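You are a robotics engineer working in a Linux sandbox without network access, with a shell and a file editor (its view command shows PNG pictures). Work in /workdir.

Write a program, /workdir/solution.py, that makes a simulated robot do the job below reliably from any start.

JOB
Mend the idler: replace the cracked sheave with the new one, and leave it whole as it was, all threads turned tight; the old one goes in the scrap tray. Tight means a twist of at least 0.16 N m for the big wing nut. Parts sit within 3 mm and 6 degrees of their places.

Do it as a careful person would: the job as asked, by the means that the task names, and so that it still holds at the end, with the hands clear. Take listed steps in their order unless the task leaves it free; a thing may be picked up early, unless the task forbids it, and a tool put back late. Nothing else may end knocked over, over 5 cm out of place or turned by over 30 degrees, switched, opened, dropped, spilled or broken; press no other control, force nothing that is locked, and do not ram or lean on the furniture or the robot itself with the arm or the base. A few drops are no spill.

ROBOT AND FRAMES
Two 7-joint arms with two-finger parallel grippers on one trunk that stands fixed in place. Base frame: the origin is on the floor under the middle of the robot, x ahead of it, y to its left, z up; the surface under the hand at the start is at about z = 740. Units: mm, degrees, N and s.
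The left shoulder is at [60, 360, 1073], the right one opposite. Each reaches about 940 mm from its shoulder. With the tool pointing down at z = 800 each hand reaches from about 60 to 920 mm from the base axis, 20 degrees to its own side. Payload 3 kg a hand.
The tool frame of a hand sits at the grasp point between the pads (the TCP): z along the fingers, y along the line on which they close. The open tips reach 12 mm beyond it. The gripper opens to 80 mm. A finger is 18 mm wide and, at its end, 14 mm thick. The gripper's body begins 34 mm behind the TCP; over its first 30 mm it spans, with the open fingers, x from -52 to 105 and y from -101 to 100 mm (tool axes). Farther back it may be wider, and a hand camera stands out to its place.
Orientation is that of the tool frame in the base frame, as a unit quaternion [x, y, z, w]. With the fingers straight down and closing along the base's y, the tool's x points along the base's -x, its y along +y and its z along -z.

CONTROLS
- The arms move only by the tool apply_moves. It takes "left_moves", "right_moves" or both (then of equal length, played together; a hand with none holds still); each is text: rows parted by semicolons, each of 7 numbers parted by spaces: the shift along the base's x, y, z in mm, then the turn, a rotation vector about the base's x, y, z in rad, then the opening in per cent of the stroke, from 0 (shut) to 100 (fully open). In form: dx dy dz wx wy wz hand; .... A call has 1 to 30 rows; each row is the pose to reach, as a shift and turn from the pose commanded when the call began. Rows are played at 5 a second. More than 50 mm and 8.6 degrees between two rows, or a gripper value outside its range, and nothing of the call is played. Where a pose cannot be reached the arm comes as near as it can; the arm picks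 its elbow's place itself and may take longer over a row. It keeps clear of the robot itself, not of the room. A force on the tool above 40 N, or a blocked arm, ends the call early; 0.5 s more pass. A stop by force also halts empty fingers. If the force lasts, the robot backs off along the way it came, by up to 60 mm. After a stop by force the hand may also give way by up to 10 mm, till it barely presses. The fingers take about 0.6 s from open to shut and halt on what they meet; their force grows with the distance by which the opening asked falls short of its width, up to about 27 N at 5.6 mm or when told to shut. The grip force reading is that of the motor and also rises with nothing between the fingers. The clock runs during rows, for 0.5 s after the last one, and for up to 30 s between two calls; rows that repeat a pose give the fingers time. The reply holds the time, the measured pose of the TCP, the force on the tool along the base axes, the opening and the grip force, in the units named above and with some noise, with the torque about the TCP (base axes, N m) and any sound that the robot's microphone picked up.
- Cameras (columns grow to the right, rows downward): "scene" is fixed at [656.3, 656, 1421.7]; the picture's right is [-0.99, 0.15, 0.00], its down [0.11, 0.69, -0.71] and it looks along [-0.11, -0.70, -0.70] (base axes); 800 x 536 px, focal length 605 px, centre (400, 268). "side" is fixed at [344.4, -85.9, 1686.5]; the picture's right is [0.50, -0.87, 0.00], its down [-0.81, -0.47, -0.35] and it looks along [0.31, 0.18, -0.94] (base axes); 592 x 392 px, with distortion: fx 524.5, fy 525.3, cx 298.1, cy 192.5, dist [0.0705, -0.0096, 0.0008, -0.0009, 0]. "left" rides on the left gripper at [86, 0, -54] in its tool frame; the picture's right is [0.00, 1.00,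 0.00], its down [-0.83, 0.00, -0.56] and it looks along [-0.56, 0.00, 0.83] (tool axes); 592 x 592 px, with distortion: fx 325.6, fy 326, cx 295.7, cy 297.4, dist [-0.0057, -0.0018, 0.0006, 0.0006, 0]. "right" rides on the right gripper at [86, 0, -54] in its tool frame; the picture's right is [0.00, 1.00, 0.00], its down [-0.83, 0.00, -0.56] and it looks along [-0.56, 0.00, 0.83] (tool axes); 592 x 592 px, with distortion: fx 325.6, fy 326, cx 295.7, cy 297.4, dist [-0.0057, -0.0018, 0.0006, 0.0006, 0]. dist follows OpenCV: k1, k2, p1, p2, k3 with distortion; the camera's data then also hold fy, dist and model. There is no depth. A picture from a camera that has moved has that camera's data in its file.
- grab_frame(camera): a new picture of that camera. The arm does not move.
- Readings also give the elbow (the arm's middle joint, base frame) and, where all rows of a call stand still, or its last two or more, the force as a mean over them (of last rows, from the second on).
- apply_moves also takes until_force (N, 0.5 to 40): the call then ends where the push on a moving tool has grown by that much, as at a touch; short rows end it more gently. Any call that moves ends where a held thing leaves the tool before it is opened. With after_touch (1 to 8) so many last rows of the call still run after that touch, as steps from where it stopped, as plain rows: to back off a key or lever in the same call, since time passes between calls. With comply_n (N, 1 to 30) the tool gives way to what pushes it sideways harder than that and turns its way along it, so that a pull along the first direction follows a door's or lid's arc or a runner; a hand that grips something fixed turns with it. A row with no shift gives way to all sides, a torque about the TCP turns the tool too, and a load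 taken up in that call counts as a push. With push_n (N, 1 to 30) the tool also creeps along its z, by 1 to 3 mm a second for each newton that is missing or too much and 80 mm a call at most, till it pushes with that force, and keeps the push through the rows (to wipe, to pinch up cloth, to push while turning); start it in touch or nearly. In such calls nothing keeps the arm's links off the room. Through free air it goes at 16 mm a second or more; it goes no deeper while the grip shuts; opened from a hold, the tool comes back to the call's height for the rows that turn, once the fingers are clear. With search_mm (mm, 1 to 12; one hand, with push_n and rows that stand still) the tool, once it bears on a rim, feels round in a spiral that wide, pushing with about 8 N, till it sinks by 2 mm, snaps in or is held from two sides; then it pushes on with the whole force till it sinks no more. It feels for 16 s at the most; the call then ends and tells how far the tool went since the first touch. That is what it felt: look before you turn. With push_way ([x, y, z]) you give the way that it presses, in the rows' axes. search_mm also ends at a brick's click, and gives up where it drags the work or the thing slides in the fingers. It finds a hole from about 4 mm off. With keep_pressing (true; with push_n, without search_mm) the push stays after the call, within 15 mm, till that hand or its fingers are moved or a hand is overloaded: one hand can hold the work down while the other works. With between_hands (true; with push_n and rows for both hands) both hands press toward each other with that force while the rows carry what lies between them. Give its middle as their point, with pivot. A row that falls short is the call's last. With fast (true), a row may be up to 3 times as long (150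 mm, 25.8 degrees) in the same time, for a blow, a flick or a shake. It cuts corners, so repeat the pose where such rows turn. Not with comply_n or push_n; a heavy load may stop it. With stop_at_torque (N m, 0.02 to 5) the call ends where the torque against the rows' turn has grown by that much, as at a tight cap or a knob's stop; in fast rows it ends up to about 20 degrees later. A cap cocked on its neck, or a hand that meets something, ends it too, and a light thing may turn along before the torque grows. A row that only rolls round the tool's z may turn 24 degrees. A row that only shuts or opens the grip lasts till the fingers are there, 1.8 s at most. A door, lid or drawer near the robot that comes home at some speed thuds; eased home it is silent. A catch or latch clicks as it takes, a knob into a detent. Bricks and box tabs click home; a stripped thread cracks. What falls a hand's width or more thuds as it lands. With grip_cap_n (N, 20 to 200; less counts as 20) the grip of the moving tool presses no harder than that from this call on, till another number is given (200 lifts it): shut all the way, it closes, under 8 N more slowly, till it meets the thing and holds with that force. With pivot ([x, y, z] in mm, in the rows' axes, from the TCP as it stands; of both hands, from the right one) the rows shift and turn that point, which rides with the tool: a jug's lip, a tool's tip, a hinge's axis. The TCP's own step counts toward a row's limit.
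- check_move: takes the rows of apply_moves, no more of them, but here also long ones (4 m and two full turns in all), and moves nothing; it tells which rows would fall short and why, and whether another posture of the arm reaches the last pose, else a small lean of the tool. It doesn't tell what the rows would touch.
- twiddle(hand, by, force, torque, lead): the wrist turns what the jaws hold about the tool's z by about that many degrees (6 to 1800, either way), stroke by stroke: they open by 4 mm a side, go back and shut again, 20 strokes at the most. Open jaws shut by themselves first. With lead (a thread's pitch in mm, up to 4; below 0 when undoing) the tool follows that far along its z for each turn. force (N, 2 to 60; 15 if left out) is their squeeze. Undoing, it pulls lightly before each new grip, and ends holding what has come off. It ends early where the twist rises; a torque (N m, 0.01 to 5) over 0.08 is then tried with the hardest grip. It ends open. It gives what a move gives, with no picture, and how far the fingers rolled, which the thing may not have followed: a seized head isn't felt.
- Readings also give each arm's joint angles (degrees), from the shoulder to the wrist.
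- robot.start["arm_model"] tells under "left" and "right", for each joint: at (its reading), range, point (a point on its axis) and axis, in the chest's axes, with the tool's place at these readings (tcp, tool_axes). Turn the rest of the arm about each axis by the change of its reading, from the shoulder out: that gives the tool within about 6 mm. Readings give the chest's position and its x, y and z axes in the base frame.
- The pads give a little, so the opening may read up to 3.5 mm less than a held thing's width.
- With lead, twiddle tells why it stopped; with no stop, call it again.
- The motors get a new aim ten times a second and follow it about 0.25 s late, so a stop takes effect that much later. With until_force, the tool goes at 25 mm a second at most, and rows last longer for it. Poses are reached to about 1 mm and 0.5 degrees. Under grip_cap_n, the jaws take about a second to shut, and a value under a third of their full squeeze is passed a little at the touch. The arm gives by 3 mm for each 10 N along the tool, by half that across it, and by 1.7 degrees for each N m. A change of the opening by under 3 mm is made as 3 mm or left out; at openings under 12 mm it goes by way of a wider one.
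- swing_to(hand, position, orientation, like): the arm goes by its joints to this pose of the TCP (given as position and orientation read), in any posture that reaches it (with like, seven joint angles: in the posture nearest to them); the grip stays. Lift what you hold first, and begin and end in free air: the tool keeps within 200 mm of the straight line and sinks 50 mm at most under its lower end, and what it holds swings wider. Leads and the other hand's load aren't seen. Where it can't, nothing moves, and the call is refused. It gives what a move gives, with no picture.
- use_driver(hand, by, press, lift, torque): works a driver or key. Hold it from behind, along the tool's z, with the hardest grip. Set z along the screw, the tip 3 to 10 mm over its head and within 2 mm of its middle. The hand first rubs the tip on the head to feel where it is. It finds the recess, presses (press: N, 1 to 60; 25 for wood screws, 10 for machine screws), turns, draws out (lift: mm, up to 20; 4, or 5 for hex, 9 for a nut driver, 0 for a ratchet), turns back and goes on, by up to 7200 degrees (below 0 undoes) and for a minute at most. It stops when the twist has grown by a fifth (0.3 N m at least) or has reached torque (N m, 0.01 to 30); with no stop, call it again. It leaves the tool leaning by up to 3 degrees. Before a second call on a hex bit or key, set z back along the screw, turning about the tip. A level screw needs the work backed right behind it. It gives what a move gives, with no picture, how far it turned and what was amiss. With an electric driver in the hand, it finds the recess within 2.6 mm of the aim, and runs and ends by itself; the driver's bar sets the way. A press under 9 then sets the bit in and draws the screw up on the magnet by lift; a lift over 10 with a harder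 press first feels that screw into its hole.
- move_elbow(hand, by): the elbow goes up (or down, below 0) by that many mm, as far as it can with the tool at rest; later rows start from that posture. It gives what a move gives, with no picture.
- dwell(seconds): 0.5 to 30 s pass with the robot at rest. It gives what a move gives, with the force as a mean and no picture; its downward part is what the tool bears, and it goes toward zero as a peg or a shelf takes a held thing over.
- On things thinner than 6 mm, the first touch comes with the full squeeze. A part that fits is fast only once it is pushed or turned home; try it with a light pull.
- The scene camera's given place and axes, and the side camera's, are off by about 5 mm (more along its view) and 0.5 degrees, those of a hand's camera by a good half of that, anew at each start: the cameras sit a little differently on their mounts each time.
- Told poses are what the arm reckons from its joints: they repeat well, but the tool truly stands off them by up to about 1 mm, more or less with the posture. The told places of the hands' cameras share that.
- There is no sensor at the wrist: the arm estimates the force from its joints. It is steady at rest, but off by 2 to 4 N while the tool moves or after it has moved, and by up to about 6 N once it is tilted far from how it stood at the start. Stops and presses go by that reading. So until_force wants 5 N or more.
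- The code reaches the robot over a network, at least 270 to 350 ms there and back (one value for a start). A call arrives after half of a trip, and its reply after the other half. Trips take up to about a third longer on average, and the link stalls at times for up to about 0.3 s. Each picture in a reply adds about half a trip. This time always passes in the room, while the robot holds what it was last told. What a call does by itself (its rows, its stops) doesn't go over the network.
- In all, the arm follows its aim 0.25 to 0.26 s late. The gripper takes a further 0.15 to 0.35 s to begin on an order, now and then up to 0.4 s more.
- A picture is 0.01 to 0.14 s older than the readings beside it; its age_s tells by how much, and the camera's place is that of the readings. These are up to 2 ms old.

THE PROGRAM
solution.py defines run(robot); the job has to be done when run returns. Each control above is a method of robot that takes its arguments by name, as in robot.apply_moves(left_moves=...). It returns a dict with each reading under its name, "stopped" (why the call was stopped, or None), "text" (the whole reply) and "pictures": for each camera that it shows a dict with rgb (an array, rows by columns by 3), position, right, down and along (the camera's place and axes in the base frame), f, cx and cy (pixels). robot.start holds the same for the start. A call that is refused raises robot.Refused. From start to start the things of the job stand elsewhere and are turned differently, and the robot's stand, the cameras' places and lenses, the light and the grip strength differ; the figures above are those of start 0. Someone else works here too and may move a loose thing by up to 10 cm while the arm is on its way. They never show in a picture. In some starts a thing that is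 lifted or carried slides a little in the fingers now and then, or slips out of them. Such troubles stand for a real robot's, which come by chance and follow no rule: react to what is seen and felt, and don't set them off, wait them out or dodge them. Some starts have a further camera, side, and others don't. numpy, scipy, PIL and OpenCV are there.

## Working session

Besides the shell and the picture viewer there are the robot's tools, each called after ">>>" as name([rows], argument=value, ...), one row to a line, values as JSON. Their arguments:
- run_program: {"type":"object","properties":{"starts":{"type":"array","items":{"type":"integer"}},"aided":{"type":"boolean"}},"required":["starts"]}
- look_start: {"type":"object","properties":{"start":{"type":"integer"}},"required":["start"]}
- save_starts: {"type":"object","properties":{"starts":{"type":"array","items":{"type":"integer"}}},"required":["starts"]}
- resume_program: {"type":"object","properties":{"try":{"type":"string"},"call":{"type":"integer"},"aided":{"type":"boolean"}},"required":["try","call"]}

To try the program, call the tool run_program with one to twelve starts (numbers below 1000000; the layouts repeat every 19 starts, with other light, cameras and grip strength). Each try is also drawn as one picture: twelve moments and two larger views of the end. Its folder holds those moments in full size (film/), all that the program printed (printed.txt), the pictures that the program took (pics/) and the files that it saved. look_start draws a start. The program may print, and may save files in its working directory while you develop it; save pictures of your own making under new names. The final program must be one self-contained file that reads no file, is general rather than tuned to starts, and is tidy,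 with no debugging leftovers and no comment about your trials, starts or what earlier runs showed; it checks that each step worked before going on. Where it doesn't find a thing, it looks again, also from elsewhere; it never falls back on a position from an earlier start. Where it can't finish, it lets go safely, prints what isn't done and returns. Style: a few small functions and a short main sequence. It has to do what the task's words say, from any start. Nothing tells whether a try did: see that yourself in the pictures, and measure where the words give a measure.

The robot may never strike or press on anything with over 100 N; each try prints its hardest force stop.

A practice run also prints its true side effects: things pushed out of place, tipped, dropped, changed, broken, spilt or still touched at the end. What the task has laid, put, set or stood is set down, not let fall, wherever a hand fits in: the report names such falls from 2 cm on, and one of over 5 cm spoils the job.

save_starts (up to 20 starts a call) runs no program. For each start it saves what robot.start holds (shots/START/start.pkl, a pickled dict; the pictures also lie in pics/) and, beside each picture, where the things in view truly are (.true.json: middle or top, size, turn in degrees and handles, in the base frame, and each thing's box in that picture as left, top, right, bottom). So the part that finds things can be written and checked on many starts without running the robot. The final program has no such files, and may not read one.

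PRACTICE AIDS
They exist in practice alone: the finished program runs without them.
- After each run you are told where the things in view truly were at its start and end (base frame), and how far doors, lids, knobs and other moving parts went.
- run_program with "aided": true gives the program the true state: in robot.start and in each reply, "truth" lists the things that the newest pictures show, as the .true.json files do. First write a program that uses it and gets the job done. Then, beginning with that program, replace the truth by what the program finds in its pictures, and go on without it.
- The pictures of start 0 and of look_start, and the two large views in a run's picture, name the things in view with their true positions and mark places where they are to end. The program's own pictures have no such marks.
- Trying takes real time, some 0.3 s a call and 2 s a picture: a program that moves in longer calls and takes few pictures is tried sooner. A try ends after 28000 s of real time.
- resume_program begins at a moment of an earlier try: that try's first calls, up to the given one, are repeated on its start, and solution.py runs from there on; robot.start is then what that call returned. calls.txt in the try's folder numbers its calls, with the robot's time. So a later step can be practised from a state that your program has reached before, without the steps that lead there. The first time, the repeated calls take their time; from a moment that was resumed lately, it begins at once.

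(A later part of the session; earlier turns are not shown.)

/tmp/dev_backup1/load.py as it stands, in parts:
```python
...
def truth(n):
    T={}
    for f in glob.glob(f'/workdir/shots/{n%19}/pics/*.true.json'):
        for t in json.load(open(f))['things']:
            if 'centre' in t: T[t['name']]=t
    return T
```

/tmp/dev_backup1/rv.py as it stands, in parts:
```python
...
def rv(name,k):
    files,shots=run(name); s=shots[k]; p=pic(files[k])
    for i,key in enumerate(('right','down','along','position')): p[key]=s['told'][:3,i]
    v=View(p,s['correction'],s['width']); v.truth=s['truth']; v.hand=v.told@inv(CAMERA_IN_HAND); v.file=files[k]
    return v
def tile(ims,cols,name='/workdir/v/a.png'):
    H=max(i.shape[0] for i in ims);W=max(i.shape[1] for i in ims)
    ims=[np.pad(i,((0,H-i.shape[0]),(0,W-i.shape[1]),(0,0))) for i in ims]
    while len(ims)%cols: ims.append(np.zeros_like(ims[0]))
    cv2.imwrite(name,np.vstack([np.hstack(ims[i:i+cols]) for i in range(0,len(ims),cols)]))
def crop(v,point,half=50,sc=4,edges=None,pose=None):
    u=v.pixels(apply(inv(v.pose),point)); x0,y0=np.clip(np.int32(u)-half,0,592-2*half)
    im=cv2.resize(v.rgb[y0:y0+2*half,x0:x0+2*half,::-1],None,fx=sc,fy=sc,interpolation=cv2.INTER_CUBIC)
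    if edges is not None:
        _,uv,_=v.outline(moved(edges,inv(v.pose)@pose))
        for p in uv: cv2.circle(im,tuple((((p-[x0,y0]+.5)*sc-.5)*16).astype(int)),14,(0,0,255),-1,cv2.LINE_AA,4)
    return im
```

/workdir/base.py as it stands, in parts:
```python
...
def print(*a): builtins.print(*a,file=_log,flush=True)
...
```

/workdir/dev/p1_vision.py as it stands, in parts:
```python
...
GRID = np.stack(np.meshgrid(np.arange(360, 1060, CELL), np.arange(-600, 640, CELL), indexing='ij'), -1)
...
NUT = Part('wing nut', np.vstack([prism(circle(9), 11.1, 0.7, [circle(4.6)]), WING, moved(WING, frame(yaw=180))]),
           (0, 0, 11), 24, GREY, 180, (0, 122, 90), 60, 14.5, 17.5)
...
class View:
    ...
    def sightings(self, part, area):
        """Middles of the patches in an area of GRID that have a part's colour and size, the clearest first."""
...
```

```bash
cd /workdir && cat dev/p2_motion.py dev/p3_bench.py
```

```text
# ---------------------------------------------------------------- the arms

CLEAR = 862.0  # TCP height at which a carried part passes over everything
REACH = 775.0  # from the shoulder, level
HAND_TO_TOOL = frame(pitch=180)
CAMERA_IN_HAND = frame((-86, 0, 54), pitch=180 - 34.2) @ frame(yaw=90)


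def turn_between(start, end):
    """The rotation vector from one hand pose to another that keeps within the wrist's range."""
    turn = Rotation.from_matrix(end[:3, :3] @ start[:3, :3].T).as_rotvec(degrees=True)
    swing = yaw_of(end) - yaw_of(start)
    return turn * (1 - 360 / norm(turn)) if abs(swing) > 90 and turn[2] * swing < 0 else turn


def path(start, end, pace, twist):
    """Poses from start to end, at most `pace` mm and `twist` degrees apart."""
    shift, turn = (end - start)[:3, 3], turn_between(start, end)
    count = int(max(norm(shift) / pace, norm(turn) / twist) + 0.999) or 1
    parts = np.arange(1, count + 1) / count
    return [frame(start[:3, 3] + part * shift) @ nudge(np.r_[0, 0, 0, part * turn]) @ frame(-start[:3, 3]) @ start
            for part in parts]


def at_height(pose, z):
    return up(z - pose[2, 3]) @ pose


class Arm:
    def __init__(self, robot, side):
        self.robot, self.side = robot, side
        self.sign = 1 if side == 'left' else -1
        self.shoulder = np.array([60, 360 * self.sign])
        self.sweep = np.array([-90, 90]) - 20 * self.sign  # yaws for work on the stud
        self.yaws = np.array([-115, 115]) - 35 * self.sign  # yaws the wrist can take
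        self.correction = np.eye(4)
        self.read(robot.start)
        self.pose, self.opening = self.measured, 80
        self.load = self.held = None  # the part being carried, and its pose in the hand

    def read(self, reply):
        self.measured = frame(reply[self.side + '_position'])
        self.measured[:3, :3] = Rotation.from_quat(reply[self.side + '_orientation']).as_matrix()
        self.measured = self.measured @ HAND_TO_TOOL
        self.width = reply[self.side + '_gripper_width']
        self.torque = reply[self.side + '_moment'][2]
        self.force = reply[self.side + '_contact_force']  #DBG

    def moves(self, rows):
        """The robot's argument for rows of a hand pose and a jaw opening."""
        numbers = [(*(pose - self.pose)[:3, 3], *np.radians(turn_between(self.pose, pose)), opening / 0.8)
                   for pose, opening in rows]
        return {self.side + '_moves': ';'.join(' '.join('%.5f' % value for value in row) for row in numbers)}

    def reaches(self, pose):
        rows = [(at_height(pose, CLEAR), self.opening), (pose, self.opening)]
        return 'fall short' not in self.robot.check_move(**self.moves(rows))['text']

    def go(self, *stops, pace=40, twist=8, **limits):
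        """Pass through hand poses and jaw openings. Returns False if one of the limits ended the move."""
        rows, pose = [], self.pose
        for stop in stops:
            if np.isscalar(stop):
                self.opening, stop = min(stop, 80), pose
            rows += [(step, self.opening) for step in path(pose, stop, pace, twist)]
            pose = stop
        for first in range(0, len(rows), 30):
            batch = rows[first:first + 30]
            reply = self.robot.apply_moves(**self.moves(batch), **limits)
            self.read(reply)
            self.pose = batch[-1][0]
            log('  go', self.side[0], 't%.0f' % reply['time_s'], show(self.pose), '->', show(self.measured), 'w', self.width, 'E', np.int32(reply[self.side + '_elbow']), 'F', self.force, 'Mz', self.torque, limits or '', reply['stopped'] or '', *extras(reply))  #DBG
            short = norm((self.measured - self.pose)[:3, 3]) > 7 or norm(turn_between(self.pose, self.measured)) > 6
            if short or reply['stopped'] or 'push_n' in limits:
                self.pose = self.measured
            if self.load and (self.width < 3 or 'left the tool' in str(reply['stopped'])):
                raise Setback('the %s slipped' % self.load.name)
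            if reply['stopped']:
                if not limits:
                    raise Setback(reply['stopped'])
                return False
            if short and 'push_n' not in limits:
                raise Setback('the %s hand fell short' % self.side)
        return True

    def travel(self, goal, *then, height=CLEAR):
        """Rise clear of things, cross to above the goal, and come down to it."""
        start, cruise = self.pose, max(height, min(self.pose[2, 3], goal[2, 3]))
        rise = [frame((*start[:2, 3], cruise), yaw_of(start))] if start[2, 3] < cruise - 3 else []
        cross = [at_height(goal, cruise)] if goal[2, 3] < cruise - 3 else []
        self.go(*rise, *cross, goal, *then)

    def lower(self, goal, force=6):
        """Feel the way to a pose; returns how far above it the hand stopped."""
        self.go(goal, pace=3, until_force=force)
        return self.pose[2, 3] - goal[2, 3]

    def release(self, opening):
        """Open the jaws, then rise clear."""
        self.load = None
        self.go(opening, self.pose, at_height(self.pose, max(self.pose[2, 3], CLEAR)))

    def look(self):
        reply = self.robot.grab_frame(camera=self.side)
        view = View(reply['pictures'][self.side], self.correction, self.width)
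        self.pose = view.told @ inv(CAMERA_IN_HAND)
        note_picture(self, reply, view)  #DBG
        return view

    def distance(self, points):
        return norm(np.asarray(points)[..., :2] - self.shoulder, axis=-1)

    def within_reach(self, pose):
        offset = pose[:2, 3] - self.shoulder
        return frame((*(offset * min(REACH / norm(offset) - 1, 0)), 0)) @ pose

    def can_turn_to(self, yaw):
        return self.yaws[0] <= yaw <= self.yaws[1]

    def swept(self, yaw):
        """Of a yaw and its opposite, the one that lies in the sweep."""
        return self.sweep.mean() + wrap(yaw - self.sweep.mean(), 180)

    def straighten(self):
        """Stand the hand upright and raise the elbow, which wanders sideways while the hand leans."""
        self.go(frame(self.pose[:3, 3]))
        with suppress(self.robot.Refused):
            self.read(self.robot.move_elbow(hand=self.side, by=150))

    def withdraw(self):
        self.travel(frame((480, 430 * self.sign, 1040)), 80)


def intrusion(hand, opening, points):
    """How deep the worst of the points lies in the hand and its camera; below zero, the gap to them."""
    local = apply(inv(hand), points)
    local[:, 1] = abs(local[:, 1])
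    half = opening / 2
    boxes = np.array([[(-9, half, -12), (9, half + 15, 99)], [(-11, half, 8), (11, half + 26, 99)],
                      [(-26, -1e3, 34), (26, 101, 200)], [(-105, -1e3, 37), (52, 30, 200)]])
    return np.minimum(local - boxes[:, :1], boxes[:, 1:] - local).min(2).max()


# ---------------------------------------------------------------- the bench

def cells_of(points):
    """The rows and the columns of GRID under points."""
    return tuple(np.clip(np.int32((points[..., :2] - GRID[0, 0]) / CELL), 0, np.array(GRID.shape[:2]) - 1).T)


def clearance(cells):
    """For each cell of GRID, the distance to the nearest of these cells."""
    return cv2.distanceTransform(np.uint8(~cells), cv2.DIST_L2, 5) * CELL


class Bench:
    """What is known of the table: where it is bare, where the leaflet stands and where the parts are."""

    def __init__(self, robot):
        self.arms = Arm(robot, 'left'), Arm(robot, 'right')
        self.busy = None
        self.bare = np.zeros(GRID.shape[:2], bool)
        self.area = self.leaflet = None
        self.poses = {}
        self.stack = [OLD, SPACER, GUARD, NUT]  # what is on the stud
        self.fallen = set()  # the parts that fell and have not been set down since
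        self.missed = None  # the part that the last grip failed to take

    @property
    def stud(self):
        return self.poses[FOOT][:3, 3]

    def middle(self, part):
        return apply(self.poses[part], part.middle)

    def in_tray(self, part):
        return (abs(apply(inv(self.poses[TRAY]), self.middle(part))) < (62, 52, 35)).all()

    def could_lie_at(self, point):
        """Whether a loose part could show at a point: over the table, and not in or under a piece of the idler."""
        local = apply(inv(self.poses[FOOT]), point)
        tops = {FOOT: 19, **{part: part.seat + part.edges[:, 0, 2].max() for part in self.stack}}
        buried = any(local[2] < top and (part.edges[:, 0, :2].min(0) + 2 < local[:2]).all()
                     and (local[:2] < part.edges[:, 0, :2].max(0) - 2).all() for part, top in tops.items())
        return self.area[cells_of(point)] and not buried

    def edges(self, part):
        return assembly([p for p in self.stack if p not in (SPACER, NUT)]) if part is FOOT else part.edges

    def take(self, arm):
        """Make this the working arm, with the other one out of its way."""
        if self.busy not in (None, arm):
            self.busy.withdraw()
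        self.busy = arm
        return arm

    def arm_for(self, *points):
        """The arm that reaches all the points best, or else the one nearest to the first."""
        arm = min(self.arms, key=lambda arm: arm.distance(points).max())
        if arm.distance(points).max() > REACH:
            arm = min(self.arms, key=lambda arm: arm.distance(points[0]))
        return self.take(arm)

    def look(self, arm):
        view = arm.look()
        tint, shown = view.plan(view.tint, 0)
        self.bare[shown] = (norm(tint, axis=2) < 0.11)[shown]
        return view

    def look_at(self, arm, point, yaw=0, aside=0, height=CLEAR):
        """A picture of a point from nearly straight above."""
        pose = arm.within_reach(frame((*point[:2], height), yaw) @ frame((25, aside, 0)))
        while intrusion(pose, 80, self.leaflet) > -12:
            pose = frame((-5, 0, 0)) @ pose
        arm.travel(pose)
        return self.look(arm)

    def survey(self, x=560, y=230):
        """Pictures of the whole table; the first ones also map it."""
        views, bare = [], np.zeros_like(self.bare)
        for arm in sorted(self.arms, key=lambda arm: arm is not self.busy):
            self.take(arm).travel(frame((x, y * arm.sign, 1040)), 80)
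            views.append(self.look(arm))
            bare |= self.bare & views[-1].plan(views[-1].light, 0)[1]
        self.bare |= bare
        if self.area is None:
            self.area = cv2.morphologyEx(np.uint8(~bare), cv2.MORPH_OPEN, np.ones((51, 101))) == 0
            back = np.array([GRID[column, k][-1] for k, column in enumerate(self.area.T)
                             if k % 5 == 0 and (column & bare[:, k]).any()])
            self.leaflet = np.array([(x + 0.45 * h, y, TABLE + h) for x, y in back[back[:, 0] > 750]
                                     for h in range(0, 290, 10)])
        return views

    def footprint(self, part):
        """The cells of GRID under a part."""
        hull = cv2.convexHull(np.int32(np.column_stack(cells_of(part.points(self.poses[part]))[::-1])))
        return cv2.fillConvexPoly(np.zeros(self.bare.shape, np.uint8), hull, 1) > 0

    def clutter(self, part):
        """The cells of GRID taken by anything other than this part."""
        taken = ~self.bare & (clearance(self.footprint(part)) > 16)
        return np.any([taken] + [self.footprint(other) for other in self.poses if other is not part], axis=0)

    def obstacles(self, part):
        """Points on everything that the hand has to miss when it handles a part."""
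        ground = np.dstack([GRID, TABLE + np.where(self.clutter(part), 10, -4)])[::2, ::2][self.area[::2, ::2]]
        posts = [(x + dx, dy, z) for x, top in ((0, 76), (50, 66)) for z in range(top, 18, -6)
                 for dx, dy in circle(5)[::4] if x or part not in self.stack]
        others = [other.points(pose) for other, pose in self.poses.items() if other is not part]
        return np.vstack([ground, apply(self.poses[FOOT], posts), self.leaflet, *others])

    def room(self, part):
        """For each cell of GRID, how far it is from other things and from the table's edge."""
        return clearance(cv2.medianBlur(np.uint8(self.clutter(part) | ~self.area), 3) > 0)

    def free_spot(self, part, arms, wanted, near):
        """A bare place that these arms reach, with as much as it can of the room wanted, and near a point."""
        room = self.room(part)
        usable = (room > 45) & (norm(GRID - self.middle(FOOT)[:2], axis=2) > 155)
        usable &= GRID[..., 0] < self.leaflet[:, 0].min() - 100
        for arm in arms:
            usable &= arm.distance(GRID) < REACH - 10
        if not usable.any():
            raise Stuck('there is no free place on the table')
        worth = np.minimum(room, wanted) - 0.15 * norm(GRID - near[:2], axis=2)
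        return np.r_[GRID[usable][worth[usable].argmax()], TABLE]


# ---------------------------------------------------------------- finding things

SURE = {FOOT: 0.42, TRAY: 0.6, OLD: 0.55, NEW: 0.55, SPACER: 0.55, GUARD: 0.55, NUT: 0.37}  # scores in a search
AS_EXPECTED = 0.26  # the score that confirms a thing where it should be


def hints(bench, part):
    """Places to look for a part: where it was, then what overviews from several places show."""
    if part in bench.poses:
        yield bench.middle(part)
    for x, y in ((560, 230), (640, 130), (500, 330)):
        seen = ranked(guesses(view, part, bench.edges(part), point, (0,))[0]
                      for view in bench.survey(x, y) for point in view.sightings(part, bench.area)[:6])
        tried = []
        for score, pose in seen:
            if score > 0 and len(tried) < 3 and all(norm(apply(pose, part.middle) - old) > 40 for old in tried):
                tried.append(apply(pose, part.middle))
                log('  hint', part.name, '%.2f' % score, show(pose))  #DBG
                yield tried[-1]


def find(bench, part, *goal):
    """Find a part by two close pictures, taken by the arm that suits it and its goal. Returns the pictures."""
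    big = part in (FOOT, TRAY)
    searches = [((-5, 0, 5), False)] if big else [((0, 16), False), ((0, 17, 42, 58), True)]
    for hint in hints(bench, part):
        arm = bench.arm_for(hint, *goal)
        views = [bench.look_at(arm, hint, aside=side, height=890) for side in (-40, 40)]
        near = bench.area & (norm(GRID - hint[:2], axis=2) < 130)
        points = [hint] + views[0].sightings(part, near)[:1 if big else 3 if part.size > 30 else 6]
        for levels, leaning in searches:
            results = recognise(views, part, bench.edges(part), points, levels, leaning)
            log('find', part.name, '%.2f' % results[0][0], show(results[0][1]), truth_of(part, results[0][1]), 'leaning' * leaning)  #DBG
            for score, pose in results:
                if score > SURE[part] and (big or bench.could_lie_at(apply(pose, part.middle))):
                    bench.poses[part] = part.settled(pose)
                    return views
    raise Stuck('the %s cannot be found' % part.name)


def place_idler(bench, views):
    """Measure the foot, which stands flat on the table, and with it all that is fitted."""
    start = frame((*bench.stud[:2], TABLE), yaw_of(bench.poses[FOOT]))
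    score, pose = fit(views, bench.edges(FOOT), start, (3, 3, 0, 0, 0, 3))
    log('idler', '%.2f' % score, show(pose), truth_of(FOOT, pose))  #DBG
    if score < AS_EXPECTED:
        raise Setback('the idler is not where it was')
    for part in bench.stack:
        if part in bench.poses:
            bench.poses[part] = pose @ inv(bench.poses[FOOT]) @ bench.poses[part]
    bench.poses[FOOT] = pose


def align(views, yaws, edges, pose):
    """Correct the camera in views from several yaws; returns the score and the pose of the thing they show.

    The camera's offset turns with the hand, so the thing seems to circle its true place.
    """
    seen = [fit([view], edges, view.slide(edges, pose, 22)[1], (4, 4, 2, 0, 0, 2), reaches=(10, 6, 4, 2))[1]
            for view in views]
    slope = np.vstack([np.c_[np.eye(3, 2), -frame(yaw=yaw)[:3, :3]] for yaw in yaws])
    x, y, *offset = np.linalg.lstsq(slope, np.ravel([pose[:3, 3] - (0, 0, TABLE) for pose in seen]), rcond=None)[0]
    for view, yaw in zip(views, yaws):
        view.pose = frame(apply(frame(yaw=yaw), offset)) @ view.pose
    return fit(views, edges, frame((x, y, TABLE), yaw_of(pose)), (3, 3, 0, 0, 0, 3),
               camera_play=(2.5, 2.5, 5, 0.2, 0.2, 0.2), reaches=(9, 6, 4, 2.5, 1.5, 1.5))


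def calibrate(bench, arm):
    """Learn how the arm's camera truly sits by viewing the idler from all round."""
    view = bench.look_at(bench.take(arm), bench.stud, height=900)
    near = bench.area & (norm(GRID - bench.stud[:2], axis=2) < 130)
    edges, points = bench.edges(FOOT), [bench.middle(FOOT)] + view.sightings(FOOT, near)[:1]
    tries = ranked(guess for point in points for guess in guesses(view, FOOT, edges, point, (-5, 0, 5)))[:8]
    score, pose = ranked(fit([view], edges, pose, (5, 5, 5, 0, 0, 5), reaches=(10, 6, 4, 2)) for _, pose in tries)[0]
    log('calibrate', arm.side, '%.2f' % score, show(pose))  #DBG
    if score > SURE[FOOT]:
        yaws = arm.sign * np.array([0, 70, -50, -110])
        views = [view] + [bench.look_at(arm, pose[:3, 3], yaw) for yaw in yaws[1:]]
        score, pose = align(views, yaws, edges, pose)
        log('aligned', [round(view.score(edges, pose), 2) for view in views], show(pose), truth_of(FOOT, pose))  #DBG
    if score <= SURE[FOOT]:
        find(bench, FOOT)
        raise Setback('the idler is not where it was')
    bench.poses[FOOT], arm.correction = pose, inv(view.told) @ view.pose
    log('correction', arm.side, arm.correction[:3, 3], Rotation.from_matrix(arm.correction[:3, :3]).as_rotvec(degrees=True))  #DBG
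    return True


def on_stud(bench, views, part):
    """The score and the pose of a part on the stud, at whatever height."""
    play, results = (0.5, 0.5, 1, 2, 2, 5 if part.period else 0), []
    for z in np.arange(part.seat, 70, 2):
        poses = [bench.poses[FOOT] @ frame((0, 0, z), yaw) for yaw in range(0, part.period or 1, 6)]
        pose = max(poses, key=lambda pose: sum(view.slide(part.edges, pose, 0.5)[0] for view in views))
        score, pose = fit(views, part.edges, pose, play, reaches=(4, 2.5, 1.5))
        results.append((score if z == part.seat or part is NUT else score - 0.2, pose))
    return ranked(results)[0]


def locate(bench, part, *goal):
    """Find a part, on the stud or loose, and make the arm that suits it the working one."""
    if part in bench.stack or part in bench.poses and norm((bench.middle(part) - bench.stud)[:2]) < 60:
        views = find(bench, FOOT, *goal)
        place_idler(bench, views)
        score, pose = on_stud(bench, views, part)
        log('on stud', part.name, '%.2f' % score, show(inv(bench.poses[FOOT]) @ pose))  #DBG
        if score > AS_EXPECTED:
            bench.poses[part] = pose
            bench.stack += [] if part in bench.stack else [part]
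            return
        bench.poses.setdefault(part, pose)
        bench.stack = [other for other in bench.stack if other is not part]
    find(bench, part, *goal)


def check_load(arm, view):
    """Measure anew how the carried part lies in the hand, as it may have slid."""
    part, spin = arm.load, 3 if arm.load.period else 0
    score, pose = fit([view], part.edges, arm.pose @ arm.held, (1, 0.5, 0.3, 0.7, 0.7, spin))
    slid = ranked(view.slide(part.edges, arm.pose @ frame((0, 0, z), pitch=pitch) @ arm.held, 6)
                  for z in range(-10, 5, 2) for pitch in range(-30, 31, 10))[:4]
    other = ranked(fit([view], part.edges, guess, (3, 3, 3, 6, 6, spin)) for _, guess in slid)[0]
    log('in hand', part.name, '%.2f' % score, show(inv(arm.pose) @ pose), '| free %.2f' % other[0], show(inv(arm.pose) @ other[1]), '| was', show(arm.held), truth_of(part, pose))  #DBG
    if other[0] > score + 0.05:
        score, pose = other
    if score > AS_EXPECTED:
        arm.held = inv(arm.pose) @ pose
    if score <= AS_EXPECTED or tilt_of(arm.held) > 12:
        raise Setback('the %s has turned in the fingers' % part.name)
```

```bash
cd /workdir && grep -v '^  go\|^  pic' runs/028_start20/log.txt | cut -c1-200 | head -90; cat dev/dbg.py; cat dev/bench1.py; cat dev/rv.py
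```

```text
== bearings
  hint scrap tray 0.76 [693.4 307.4 740.0 y90.0 t0.0,0.0]
find scrap tray 0.83 [698.7 308.9 735.5 y90.1 t0.0,0.0] err [-1.35  3.91 -4.48] tyaw -90.0 ttilt 0 
  hint idler 0.49 [709.7 61.3 740.0 y-25.0 t0.0,0.0]
find idler 0.60 [715.5 72.7 736.2 y-25.3 t0.0,0.0] err [ 0.41  3.34 -3.77] tyaw -25.0 ttilt 0 
== cal
calibrate left 0.63 [715.4 73.3 736.5 y-25.3 t0.0,0.0]
aligned [np.float64(0.62), np.float64(0.62), np.float64(0.6), np.float64(0.49)] [715.1 68.7 740.0 y-25.2 t0.0,0.0] err [-0.02 -0.64  0.  ] tyaw -25.0 ttilt 0
correction left [-4.21  1.23 -4.07] [-0.17 -0.07 -0.04]
== cal
calibrate right 0.62 [713.7 68.3 734.9 y-25.8 t0.0,0.0]
aligned [np.float64(0.55), np.float64(0.62), np.float64(0.49), np.float64(0.59)] [714.7 69.2 740.0 y-25.3 t0.0,0.0] err [-0.4  -0.17  0.  ] tyaw -25.0 ttilt 0
correction right [-0.16  3.61 -3.67] [-0.17  0.16 -0.24]
== unscrew
find idler 0.58 [715.0 69.0 741.0 y-25.2 t0.0,0.0] err [-0.14 -0.43  1.04] tyaw -25.0 ttilt 0 
idler 0.56 [715.1 68.8 740.0 y-25.4 t0.0,0.0] err [ 0.01 -0.64  0.  ] tyaw -25.0 ttilt 0
on stud wing nut 0.56 [-0.1 -0.0 62.2 y0.2 t0.6,0.9]
idler 0.56 [715.2 68.7 740.0 y-25.4 t0.0,0.0] err [ 0.07 -0.74  0.  ] tyaw -25.0 ttilt 0
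set down wing nut [588.0 10.0 754.5 y-0.0 t0.0,0.0] intrusion -6.5
== cycle
find wing nut 0.51 [588.2 9.2 739.8 y163.9 t-0.4,0.6] err [ 0.13 -0.67 -0.19] tyaw -16.0 ttilt 0 
grip wing nut [588.2 9.2 754.5 y8.9 t0.0,0.0] intrusion -6.5
pick wing nut 0.47 [588.5 9.8 740.0 y164.1 t0.0,0.0] err [ 0.46 -0.17  0.  ] tyaw -16.0 ttilt 0
TUMBLE wing nut [582.0 160.0 815.0 y75.4 t-17.6,36.5] [581.8 160.5 815.2 y75.3 t-17.6,36.3]
== cycle
find wing nut 0.56 [555.2 128.7 750.9 y45.0 t-56.4,-33.5]DOWN err [-0.   -0.33  1.41] tyaw 123.0 ttilt 90 
grip wing nut [543.6 121.1 754.7 y33.6 t-16.6,-10.9] intrusion -3.6
pick wing nut 0.48 [555.2 128.6 748.8 y44.6 t-55.9,-33.9]DOWN err [ 0.08 -0.55 -0.71] tyaw 123.0 ttilt 90
== cycle
find wing nut 0.48 [610.9 -48.9 749.6 y157.3 t-75.6,-11.9]DOWN err [ 0.28 -0.17 -0.9 ] tyaw 105.0 ttilt 90 
grip wing nut [597.5 -51.8 754.7 y12.0 t-19.5,-4.1] intrusion -3.6
pick wing nut 0.42 [610.2 -48.1 749.6 y157.7 t-75.7,-12.0]DOWN err [-0.46  0.66 -0.87] tyaw 105.0 ttilt 90
== cycle
find wing nut 0.47 [610.1 -162.1 753.0 y111.3 t-70.0,17.1]DOWN err [-0.24  0.14  2.12] tyaw 76.0 ttilt 90 
grip wing nut [597.1 -158.0 754.7 y-17.4 t-19.1,5.9] intrusion -3.5
pick wing nut 0.39 [610.1 -161.8 750.2 y113.1 t-70.6,16.8]DOWN err [-0.27  0.34 -0.64] tyaw 76.0 ttilt 90
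== cycle
find wing nut 0.46 [601.7 -43.4 753.1 y-41.1 t-72.7,15.3]DOWN err [-0.8   0.5   2.59] tyaw 76.0 ttilt 90 
grip wing nut [588.5 -39.7 757.5 y-15.4 t-19.3,5.2] intrusion -5.1
pick wing nut 0.39 [601.5 -43.0 751.4 y-41.1 t-72.7,15.2]DOWN err [-1.02  0.89  0.89] tyaw 76.0 ttilt 90
SETBACK the jaws missed the wing nut
== cycle
find wing nut 0.45 [618.7 -44.6 749.5 y1.1 t-57.5,-30.8]DOWN err [ 0.42  0.76 -1.31] tyaw 123.0 ttilt 90 
grip wing nut [607.0 -51.7 754.7 y31.3 t-17.0,-10.2] intrusion -3.4
drag wing nut [609.4 -50.2 771.3 y-48.9 t0.0,0.0] intrusion -23.3 shift [-10.42 -59.09   0.  ]
SETBACK the wing nut had to be drawn clear first
== cycle
find wing nut 0.52 [607.9 -102.7 750.3 y5.1 t-58.0,-31.1]DOWN err [0.56 0.66 0.02] tyaw 123.0 ttilt 90 
grip wing nut [596.1 -109.8 754.7 y31.3 t-17.0,-10.2] intrusion -3.4
pick wing nut 0.39 [607.9 -102.6 749.6 y6.5 t-58.1,-31.0]DOWN err [ 0.55  0.71 -0.68] tyaw 123.0 ttilt 90
== cycle
find wing nut 0.45 [614.4 -211.5 751.1 y126.0 t-69.8,18.5]DOWN err [ 0.1  -0.02  0.66] tyaw 74.0 ttilt 90 
grip wing nut [601.4 -207.1 754.7 y-18.7 t-18.9,6.3] intrusion -3.4
pick wing nut 0.42 [614.1 -211.3 749.6 y126.8 t-70.5,18.0]DOWN err [-0.24  0.09 -0.84] tyaw 74.0 ttilt 90
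== cycle
find wing nut 0.28 [595.3 -95.1 749.8 y-70.3 t-19.0,71.0] err [-7.31 -6.68  0.87] tyaw 74.0 ttilt 90 
find wing nut 0.36 [718.9 -109.0 746.3 y71.0 t39.5,-22.7] err [126.85 -35.23   4.67] tyaw 74.0 ttilt 90 leaning
  hint wing nut 0.34 [775.5 -128.1 753.2 y60.0 t-47.3,25.1]DOWN
find wing nut 0.29 [768.5 -111.0 762.3 y92.6 t-65.8,-16.3]DOWN err [159.44 -36.05  10.05] tyaw 74.0 ttilt 90 
find wing nut 0.35 [773.6 -11.3 749.8 y177.1 t19.3,46.3] err [178.27  74.65   7.48] tyaw 74.0 ttilt 90 leaning
  hint wing nut 0.28 [682.4 117.1 753.2 y60.0 t-47.3,25.1]DOWN
find wing nut 0.24 [715.7 29.2 732.9 y-109.9 t25.7,64.0] err [121.48 117.06 -15.41] tyaw 74.0 ttilt 90 
find wing nut 0.26 [691.0 79.9 812.6 y-28.7 t47.6,-19.8] err [100.09 154.22  70.04] tyaw 74.0 ttilt 90 leaning
  hint wing nut 0.28 [658.3 65.1 753.2 y72.0 t-53.8,15.2]DOWN
find wing nut 0.26 [692.7 69.9 758.5 y76.7 t-60.4,1.7]DOWN err [ 84.17 148.19   4.11] tyaw 74.0 ttilt 90 
find wing nut 0.32 [681.0 70.1 756.4 y-76.3 t61.0,-1.1] err [ 91.64 147.89  12.74] tyaw 74.0 ttilt 90 leaning
  hint wing nut 0.32 [775.8 -0.0 753.2 y156.0 t-20.2,-50.8]DOWN
find wing nut 0.27 [758.9 -97.8 765.2 y43.5 t-41.5,-48.5] err [152.57 -28.01  16.25] tyaw 74.0 ttilt 90 
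find wing nut 0.24 [855.9 6.9 749.0 y107.9 t45.1,12.6] err [264.66  87.28   7.37] tyaw 74.0 ttilt 90 leaning
  hint wing nut 0.31 [714.1 59.0 753.2 y144.0 t-29.9,-43.3]DOWN
find wing nut 0.38 [726.5 -73.1 758.3 y19.1 t-65.4,2.4]DOWN err [117.49   5.41   4.77] tyaw 74.0 ttilt 90 
VAR 0 85 0.5 missed
== cycle
find wing nut 0.30 [701.4 46.0 758.3 y-6.8 t-20.1,-45.2]DOWN err [ 98.58 116.2    2.53] tyaw 74.0 ttilt 90 
find wing nut 0.33 [716.0 46.3 753.6 y-172.3 t-3.2,51.8] err [116.38 132.97  11.39] tyaw 74.0 ttilt 90 leaning
  hint wing nut 0.29 [662.0 72.5 753.2 y72.0 t-53.8,15.2]DOWN
find wing nut 0.25 [688.0 67.1 766.5 y77.7 t-61.9,-0.9]DOWN err [ 79.26 144.93  12.29] tyaw 74.0 ttilt 90 
find wing nut 0.30 [713.2 55.2 786.9 y172.8 t24.5,54.5] err [118.79 142.16  42.34] tyaw 74.0 ttilt 90 leaning
  hint wing nut 0.26 [682.3 118.0 753.2 y72.0 t-53.8,15.2]DOWN
find wing nut 0.23 [767.0 34.3 751.2 y-100.3 t24.2,64.5] err [172.47 122.27   3.64] tyaw 74.0 ttilt 90 
find wing nut 0.22 [702.1 82.8 794.1 y-104.4 t50.3,-25.9] err [111.61 156.    50.26] tyaw 74.0 ttilt 90 leaning
  hint wing nut 0.25 [777.6 46.0 753.2 y24.0 t-20.2,50.8]DOWN
find wing nut 0.28 [798.4 37.7 781.8 y64.0 t-56.6,14.0]DOWN err [190.17 118.32  27.39] tyaw 74.0 ttilt 90 
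find wing nut 0.24 [714.3 79.2 794.0 y-169.0 t11.1,-57.3] err [117.42 147.96  50.51] tyaw 74.0 ttilt 90 leaning
  hint wing nut 0.31 [714.1 59.0 753.2 y144.0 t-29.9,-43.3]DOWN
find wing nut 0.27 [725.8 -66.4 760.1 y24.7 t-66.0,2.3]DOWN err [116.75  12.07   6.59] tyaw 74.0 ttilt 90 
find wing nut 0.25 [743.1 87.8 741.1 y-31.8 t-27.4,5.9] err [139.01 166.98   1.79] tyaw 74.0 ttilt 90 leaning
  hint wing nut 0.27 [661.9 54.0 753.2 y168.0 t-10.2,-56.0]DOWN
find wing nut 0.25 [606.7 -63.7 742.1 y-5.8 t-51.6,-32.8] err [-0.92  8.35 -3.5 ] tyaw 74.0 ttilt 90 
find wing nut 0.23 [707.7 54.0 793.8 y-16.0 t22.4,49.7] err [112.94 140.36  50.55] tyaw 74.0 ttilt 90 leaning


import builtins, pickle, time, traceback  #DBG
np.set_printoptions(precision=2, suppress=True, linewidth=250)
_log = open('log.txt', 'w'); _truth = {}; _shots = []
def log(*a): builtins.print(*a, file=_log, flush=True)
def show(p):
    if p is None: return 'None'
    return '[%.1f %.1f %.1f y%.1f t%.1f,%.1f]' % (*p[:3, 3], yaw_of(p), *np.degrees(np.arcsin(np.clip(p[:2, 2], -1, 1)))) + ('DOWN' if p[2, 2] < 0 else '')
def extras(reply): return [l for l in reply['text'].split('\n') if not l.startswith(('left', 'right', 'chest', 'time_s', 'stopped')) and l.strip()]
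_names = {'idler': 'idler foot', 'new sheave': 'sheave', 'spacer': 'idler spacer', 'cable guard': 'yellow cable guard', 'wing nut': 'big wing nut'}
def note_picture(arm, reply, view):
    _truth.update({t['name']: t for t in reply.get('truth', []) or [] if 'centre' in t})
    _shots.append(dict(side=arm.side, told=view.told, correction=arm.correction, width=arm.width, truth=dict(_truth)))
    log('  pic', len(_shots) - 1, arm.side[0], show(arm.pose))
    pickle.dump(_shots, open('shots.pkl', 'wb'))
def truth_of(part, pose):
    t = _truth.get(_names.get(part.name, part.name))
    if t is None or pose is None: return ''
    return 'err %s tyaw %s ttilt %s' % (apply(pose, {'idler': (22, 0, 38), 'scrap tray': (0, 0, 15)}.get(part.name, part.middle)) - t['centre'], t['yaw'], t['tilt'])
import re,time,sys
from rv import *
import rv as R
PARTS={p.name:p for p in (NUT,SPACER,GUARD,OLD,NEW)}
def cases(pattern,names):
    for d in sorted(glob.glob('/workdir/runs/'+pattern)):
        name=d.split('/')[-1]; last=None; seen=set()
        for l in open(d+'/log.txt'):
            m=re.match(r'  pic (\d+) . \[(\S+) (\S+) (\S+)',l)
            if m: last=int(m[1]); at=np.array([float(m[2]),float(m[3])])
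            m=re.match(r'find (.*?) (-?\d\.\d\d) \[(\S+) (\S+) (\S+)',l)
            if m and m[1] in names and last not in seen:
                seen.add(last); yield name,last,PARTS[m[1]],float(m[2]),at-[25,40]
if __name__=='__main__':
  for name,k,part,was,hint in cases(sys.argv[1],sys.argv[2:]):
    vs=[rv(name,j) for j in (k-1,k)]
    hint=np.r_[hint,TABLE+part.middle[2]]
    near=norm(GRID-hint[:2],axis=2)<130
    points=[hint]+vs[0].sightings(part,near)[:3 if part.size>30 else 6]
    t=time.time(); s,p=recognise(vs,part,part.edges,points,(0,16),False)[0]; t1=time.time()-t
    print(name,k,part.name,'was %.2f now %.2f'%(was,s),show(p),'tilt %.0f'%tilt_of(p),'%.1fs'%t1,flush=True)
import sys,glob,pickle,json,cv2,numpy as np
sys.path.insert(0,'/workdir/dev')
from load import pic
from draw import draw
exec(open('/workdir/dev/p1_vision.py').read()+open('/workdir/dev/p2_motion.py').read())
np.set_printoptions(precision=2, suppress=True, linewidth=250)
def show(p):
    if p is None: return 'None'
    return '[%.2f %.2f %.2f y%.1f t%.1f,%.1f]' % (*p[:3, 3], yaw_of(p), *np.degrees(np.arcsin(np.clip(p[:2, 2], -1, 1)))) + ('DOWN' if p[2, 2] < 0 else '')
_c={}
def run(name):
    if name not in _c:
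        d='/workdir/runs/'+name
        files=sorted((f for f in glob.glob(d+'/pics/*.png') if not f.split('/')[-1].startswith('000')),key=lambda f:int(f.split('/')[-1].split('_')[0]))
        _c[name]=files,pickle.load(open(d+'/shots.pkl','rb'))
    return _c[name]
def rv(name,k):
    files,shots=run(name); s=shots[k]; p=pic(files[k])
    for i,key in enumerate(('right','down','along','position')): p[key]=s['told'][:3,i]
    v=View(p,s['correction'],s['width']); v.truth=s['truth']; v.hand=v.told@inv(CAMERA_IN_HAND); v.file=files[k]
    return v
def tile(ims,cols,name='/workdir/v/a.png'):
    H=max(i.shape[0] for i in ims);W=max(i.shape[1] for i in ims)
    ims=[np.pad(i,((0,H-i.shape[0]),(0,W-i.shape[1]),(0,0))) for i in ims]
    while len(ims)%cols: ims.append(np.zeros_like(ims[0]))
    cv2.imwrite(name,np.vstack([np.hstack(ims[i:i+cols]) for i in range(0,len(ims),cols)]))
def crop(v,point,half=50,sc=4,edges=None,pose=None):
    u=v.pixels(apply(inv(v.pose),point)); x0,y0=np.clip(np.int32(u)-half,0,592-2*half)
    im=cv2.resize(v.rgb[y0:y0+2*half,x0:x0+2*half,::-1],None,fx=sc,fy=sc,interpolation=cv2.INTER_CUBIC)
    if edges is not None:
        _,uv,_=v.outline(moved(edges,inv(v.pose)@pose))
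        for p in uv: cv2.circle(im,tuple((((p-[x0,y0]+.5)*sc-.5)*16).astype(int)),14,(0,0,255),-1,cv2.LINE_AA,4)
    return im
```

```bash
cd /workdir && export PYTHONPATH=$PYTHONPATH:/workdir/dev && grep -n 'pic\|find wing\|hint' runs/028_start20/log.txt | sed -n '38,75p' | cut -c1-170
```

```text
170:  pic 29 r [621.0 -118.1 890.1 y-0.1 t0.1,-0.1]
171:find wing nut 0.47 [610.1 -162.1 753.0 y111.3 t-70.0,17.1]DOWN err [-0.24  0.14  2.12] tyaw 76.0 ttilt 90 
174:  pic 30 r [582.4 -154.1 796.9 y-16.9 t-19.1,5.4]
175:pick wing nut 0.39 [610.1 -161.8 750.2 y113.1 t-70.6,16.8]DOWN err [-0.27  0.34 -0.64] tyaw 76.0 ttilt 90
186:  pic 31 r [612.9 -79.3 890.2 y-0.1 t-0.3,0.5]
188:  pic 32 r [613.2 -0.6 889.9 y-0.1 t0.1,-0.2]
189:find wing nut 0.46 [601.7 -43.4 753.1 y-41.1 t-72.7,15.3]DOWN err [-0.8   0.5   2.59] tyaw 76.0 ttilt 90 
192:  pic 33 r [573.7 -35.4 799.7 y-15.4 t-19.1,5.2]
193:pick wing nut 0.39 [601.5 -43.0 751.4 y-41.1 t-72.7,15.2]DOWN err [-1.02  0.89  0.89] tyaw 76.0 ttilt 90
201:  pic 34 r [615.8 -80.7 890.1 y-0.1 t-0.3,-0.3]
203:  pic 35 r [615.8 -0.6 890.5 y-0.1 t0.1,0.3]
204:find wing nut 0.45 [618.7 -44.6 749.5 y1.1 t-57.5,-30.8]DOWN err [ 0.42  0.76 -1.31] tyaw 123.0 ttilt 90 
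216:  pic 36 r [622.3 -150.1 888.2 y-0.3 t-0.1,0.3]
218:  pic 37 r [624.1 -69.8 889.4 y0.1 t0.0,-0.2]
219:find wing nut 0.52 [607.9 -102.7 750.3 y5.1 t-58.0,-31.1]DOWN err [0.56 0.66 0.02] tyaw 123.0 ttilt 90 
222:  pic 38 r [582.7 -118.1 797.4 y31.3 t-17.1,-10.2]
223:pick wing nut 0.39 [607.9 -102.6 749.6 y6.5 t-58.1,-31.0]DOWN err [ 0.55  0.71 -0.68] tyaw 123.0 ttilt 90
234:  pic 39 r [625.4 -247.4 890.2 y-0.1 t0.0,-0.1]
236:  pic 40 r [624.9 -167.5 890.0 y0.4 t-0.1,0.3]
237:find wing nut 0.45 [614.4 -211.5 751.1 y126.0 t-69.8,18.5]DOWN err [ 0.1  -0.02  0.66] tyaw 74.0 ttilt 90 
240:  pic 41 r [586.6 -203.0 796.6 y-18.6 t-18.7,5.8]
241:pick wing nut 0.42 [614.1 -211.3 749.6 y126.8 t-70.5,18.0]DOWN err [-0.24  0.09 -0.84] tyaw 74.0 ttilt 90
252:  pic 42 r [621.4 -124.0 889.7 y-0.3 t-0.2,0.2]
254:  pic 43 r [620.5 -43.4 890.3 y0.1 t0.1,-0.0]
255:find wing nut 0.28 [595.3 -95.1 749.8 y-70.3 t-19.0,71.0] err [-7.31 -6.68  0.87] tyaw 74.0 ttilt 90 
256:find wing nut 0.36 [718.9 -109.0 746.3 y71.0 t39.5,-22.7] err [126.85 -35.23   4.67] tyaw 74.0 ttilt 90 leaning
258:  pic 44 r [560.3 -230.6 1039.9 y0.2 t-0.2,-0.1]
261:  pic 45 l [559.4 229.3 1039.4 y-0.4 t-0.1,-0.2]
262:  hint wing nut 0.34 [775.5 -128.1 753.2 y60.0 t-47.3,25.1]DOWN
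265:  pic 46 r [791.9 -162.8 890.0 y-0.1 t0.1,0.2]
267:  pic 47 r [786.0 -87.2 890.1 y-0.1 t0.1,0.2]
268:find wing nut 0.29 [768.5 -111.0 762.3 y92.6 t-65.8,-16.3]DOWN err [159.44 -36.05  10.05] tyaw 74.0 ttilt 90 
269:find wing nut 0.35 [773.6 -11.3 749.8 y177.1 t19.3,46.3] err [178.27  74.65   7.48] tyaw 74.0 ttilt 90 leaning
270:  hint wing nut 0.28 [682.4 117.1 753.2 y60.0 t-47.3,25.1]DOWN
273:  pic 48 l [699.1 83.3 890.5 y-0.0 t-0.1,-0.0]
275:  pic 49 l [699.6 159.5 889.6 y-0.0 t-0.1,-0.0]
276:find wing nut 0.24 [715.7 29.2 732.9 y-109.9 t25.7,64.0] err [121.48 117.06 -15.41] tyaw 74.0 ttilt 90 
277:find wing nut 0.26 [691.0 79.9 812.6 y-28.7 t47.6,-19.8] err [100.09 154.22  70.04] tyaw 74.0 ttilt 90 leaning
```

```bash
cd /workdir && export PYTHONPATH=$PYTHONPATH:/workdir/dev && cat > /tmp/a.py <<'E'
from rv import *
n='028_start20'
vs=[rv(n,k) for k in (42,43,44)]
c=np.array(vs[0].truth['big wing nut']['centre']); print(c, vs[0].truth['big wing nut'])
tile([v.rgb[...,::-1] for v in vs]+[crop(v,c,49,6) for v in vs],3)
for v in vs:
    near=norm(GRID-c[:2],axis=2)<130
    print([p[:2] for p in v.sightings(NUT,near)[:8]])
E
python3 /tmp/a.py
```

```text
[599. -78. 749.] {'name': 'big wing nut', 'centre': [599.0, -78.0, 749.0], 'size': [45.0, 18.0, 22.0], 'yaw': 74.0, 'tilt': 90, 'foot_top_z': [734.0, 763.0]}
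[array([604., -78.]), array([ 716., -114.]), array([722., -70.])]
[array([604., -78.]), array([ 716., -112.]), array([722., -68.]), array([ 618., -162.])]
[array([602., -78.]), array([ 714., -118.]), array([722., -74.]), array([478., -90.])]
```

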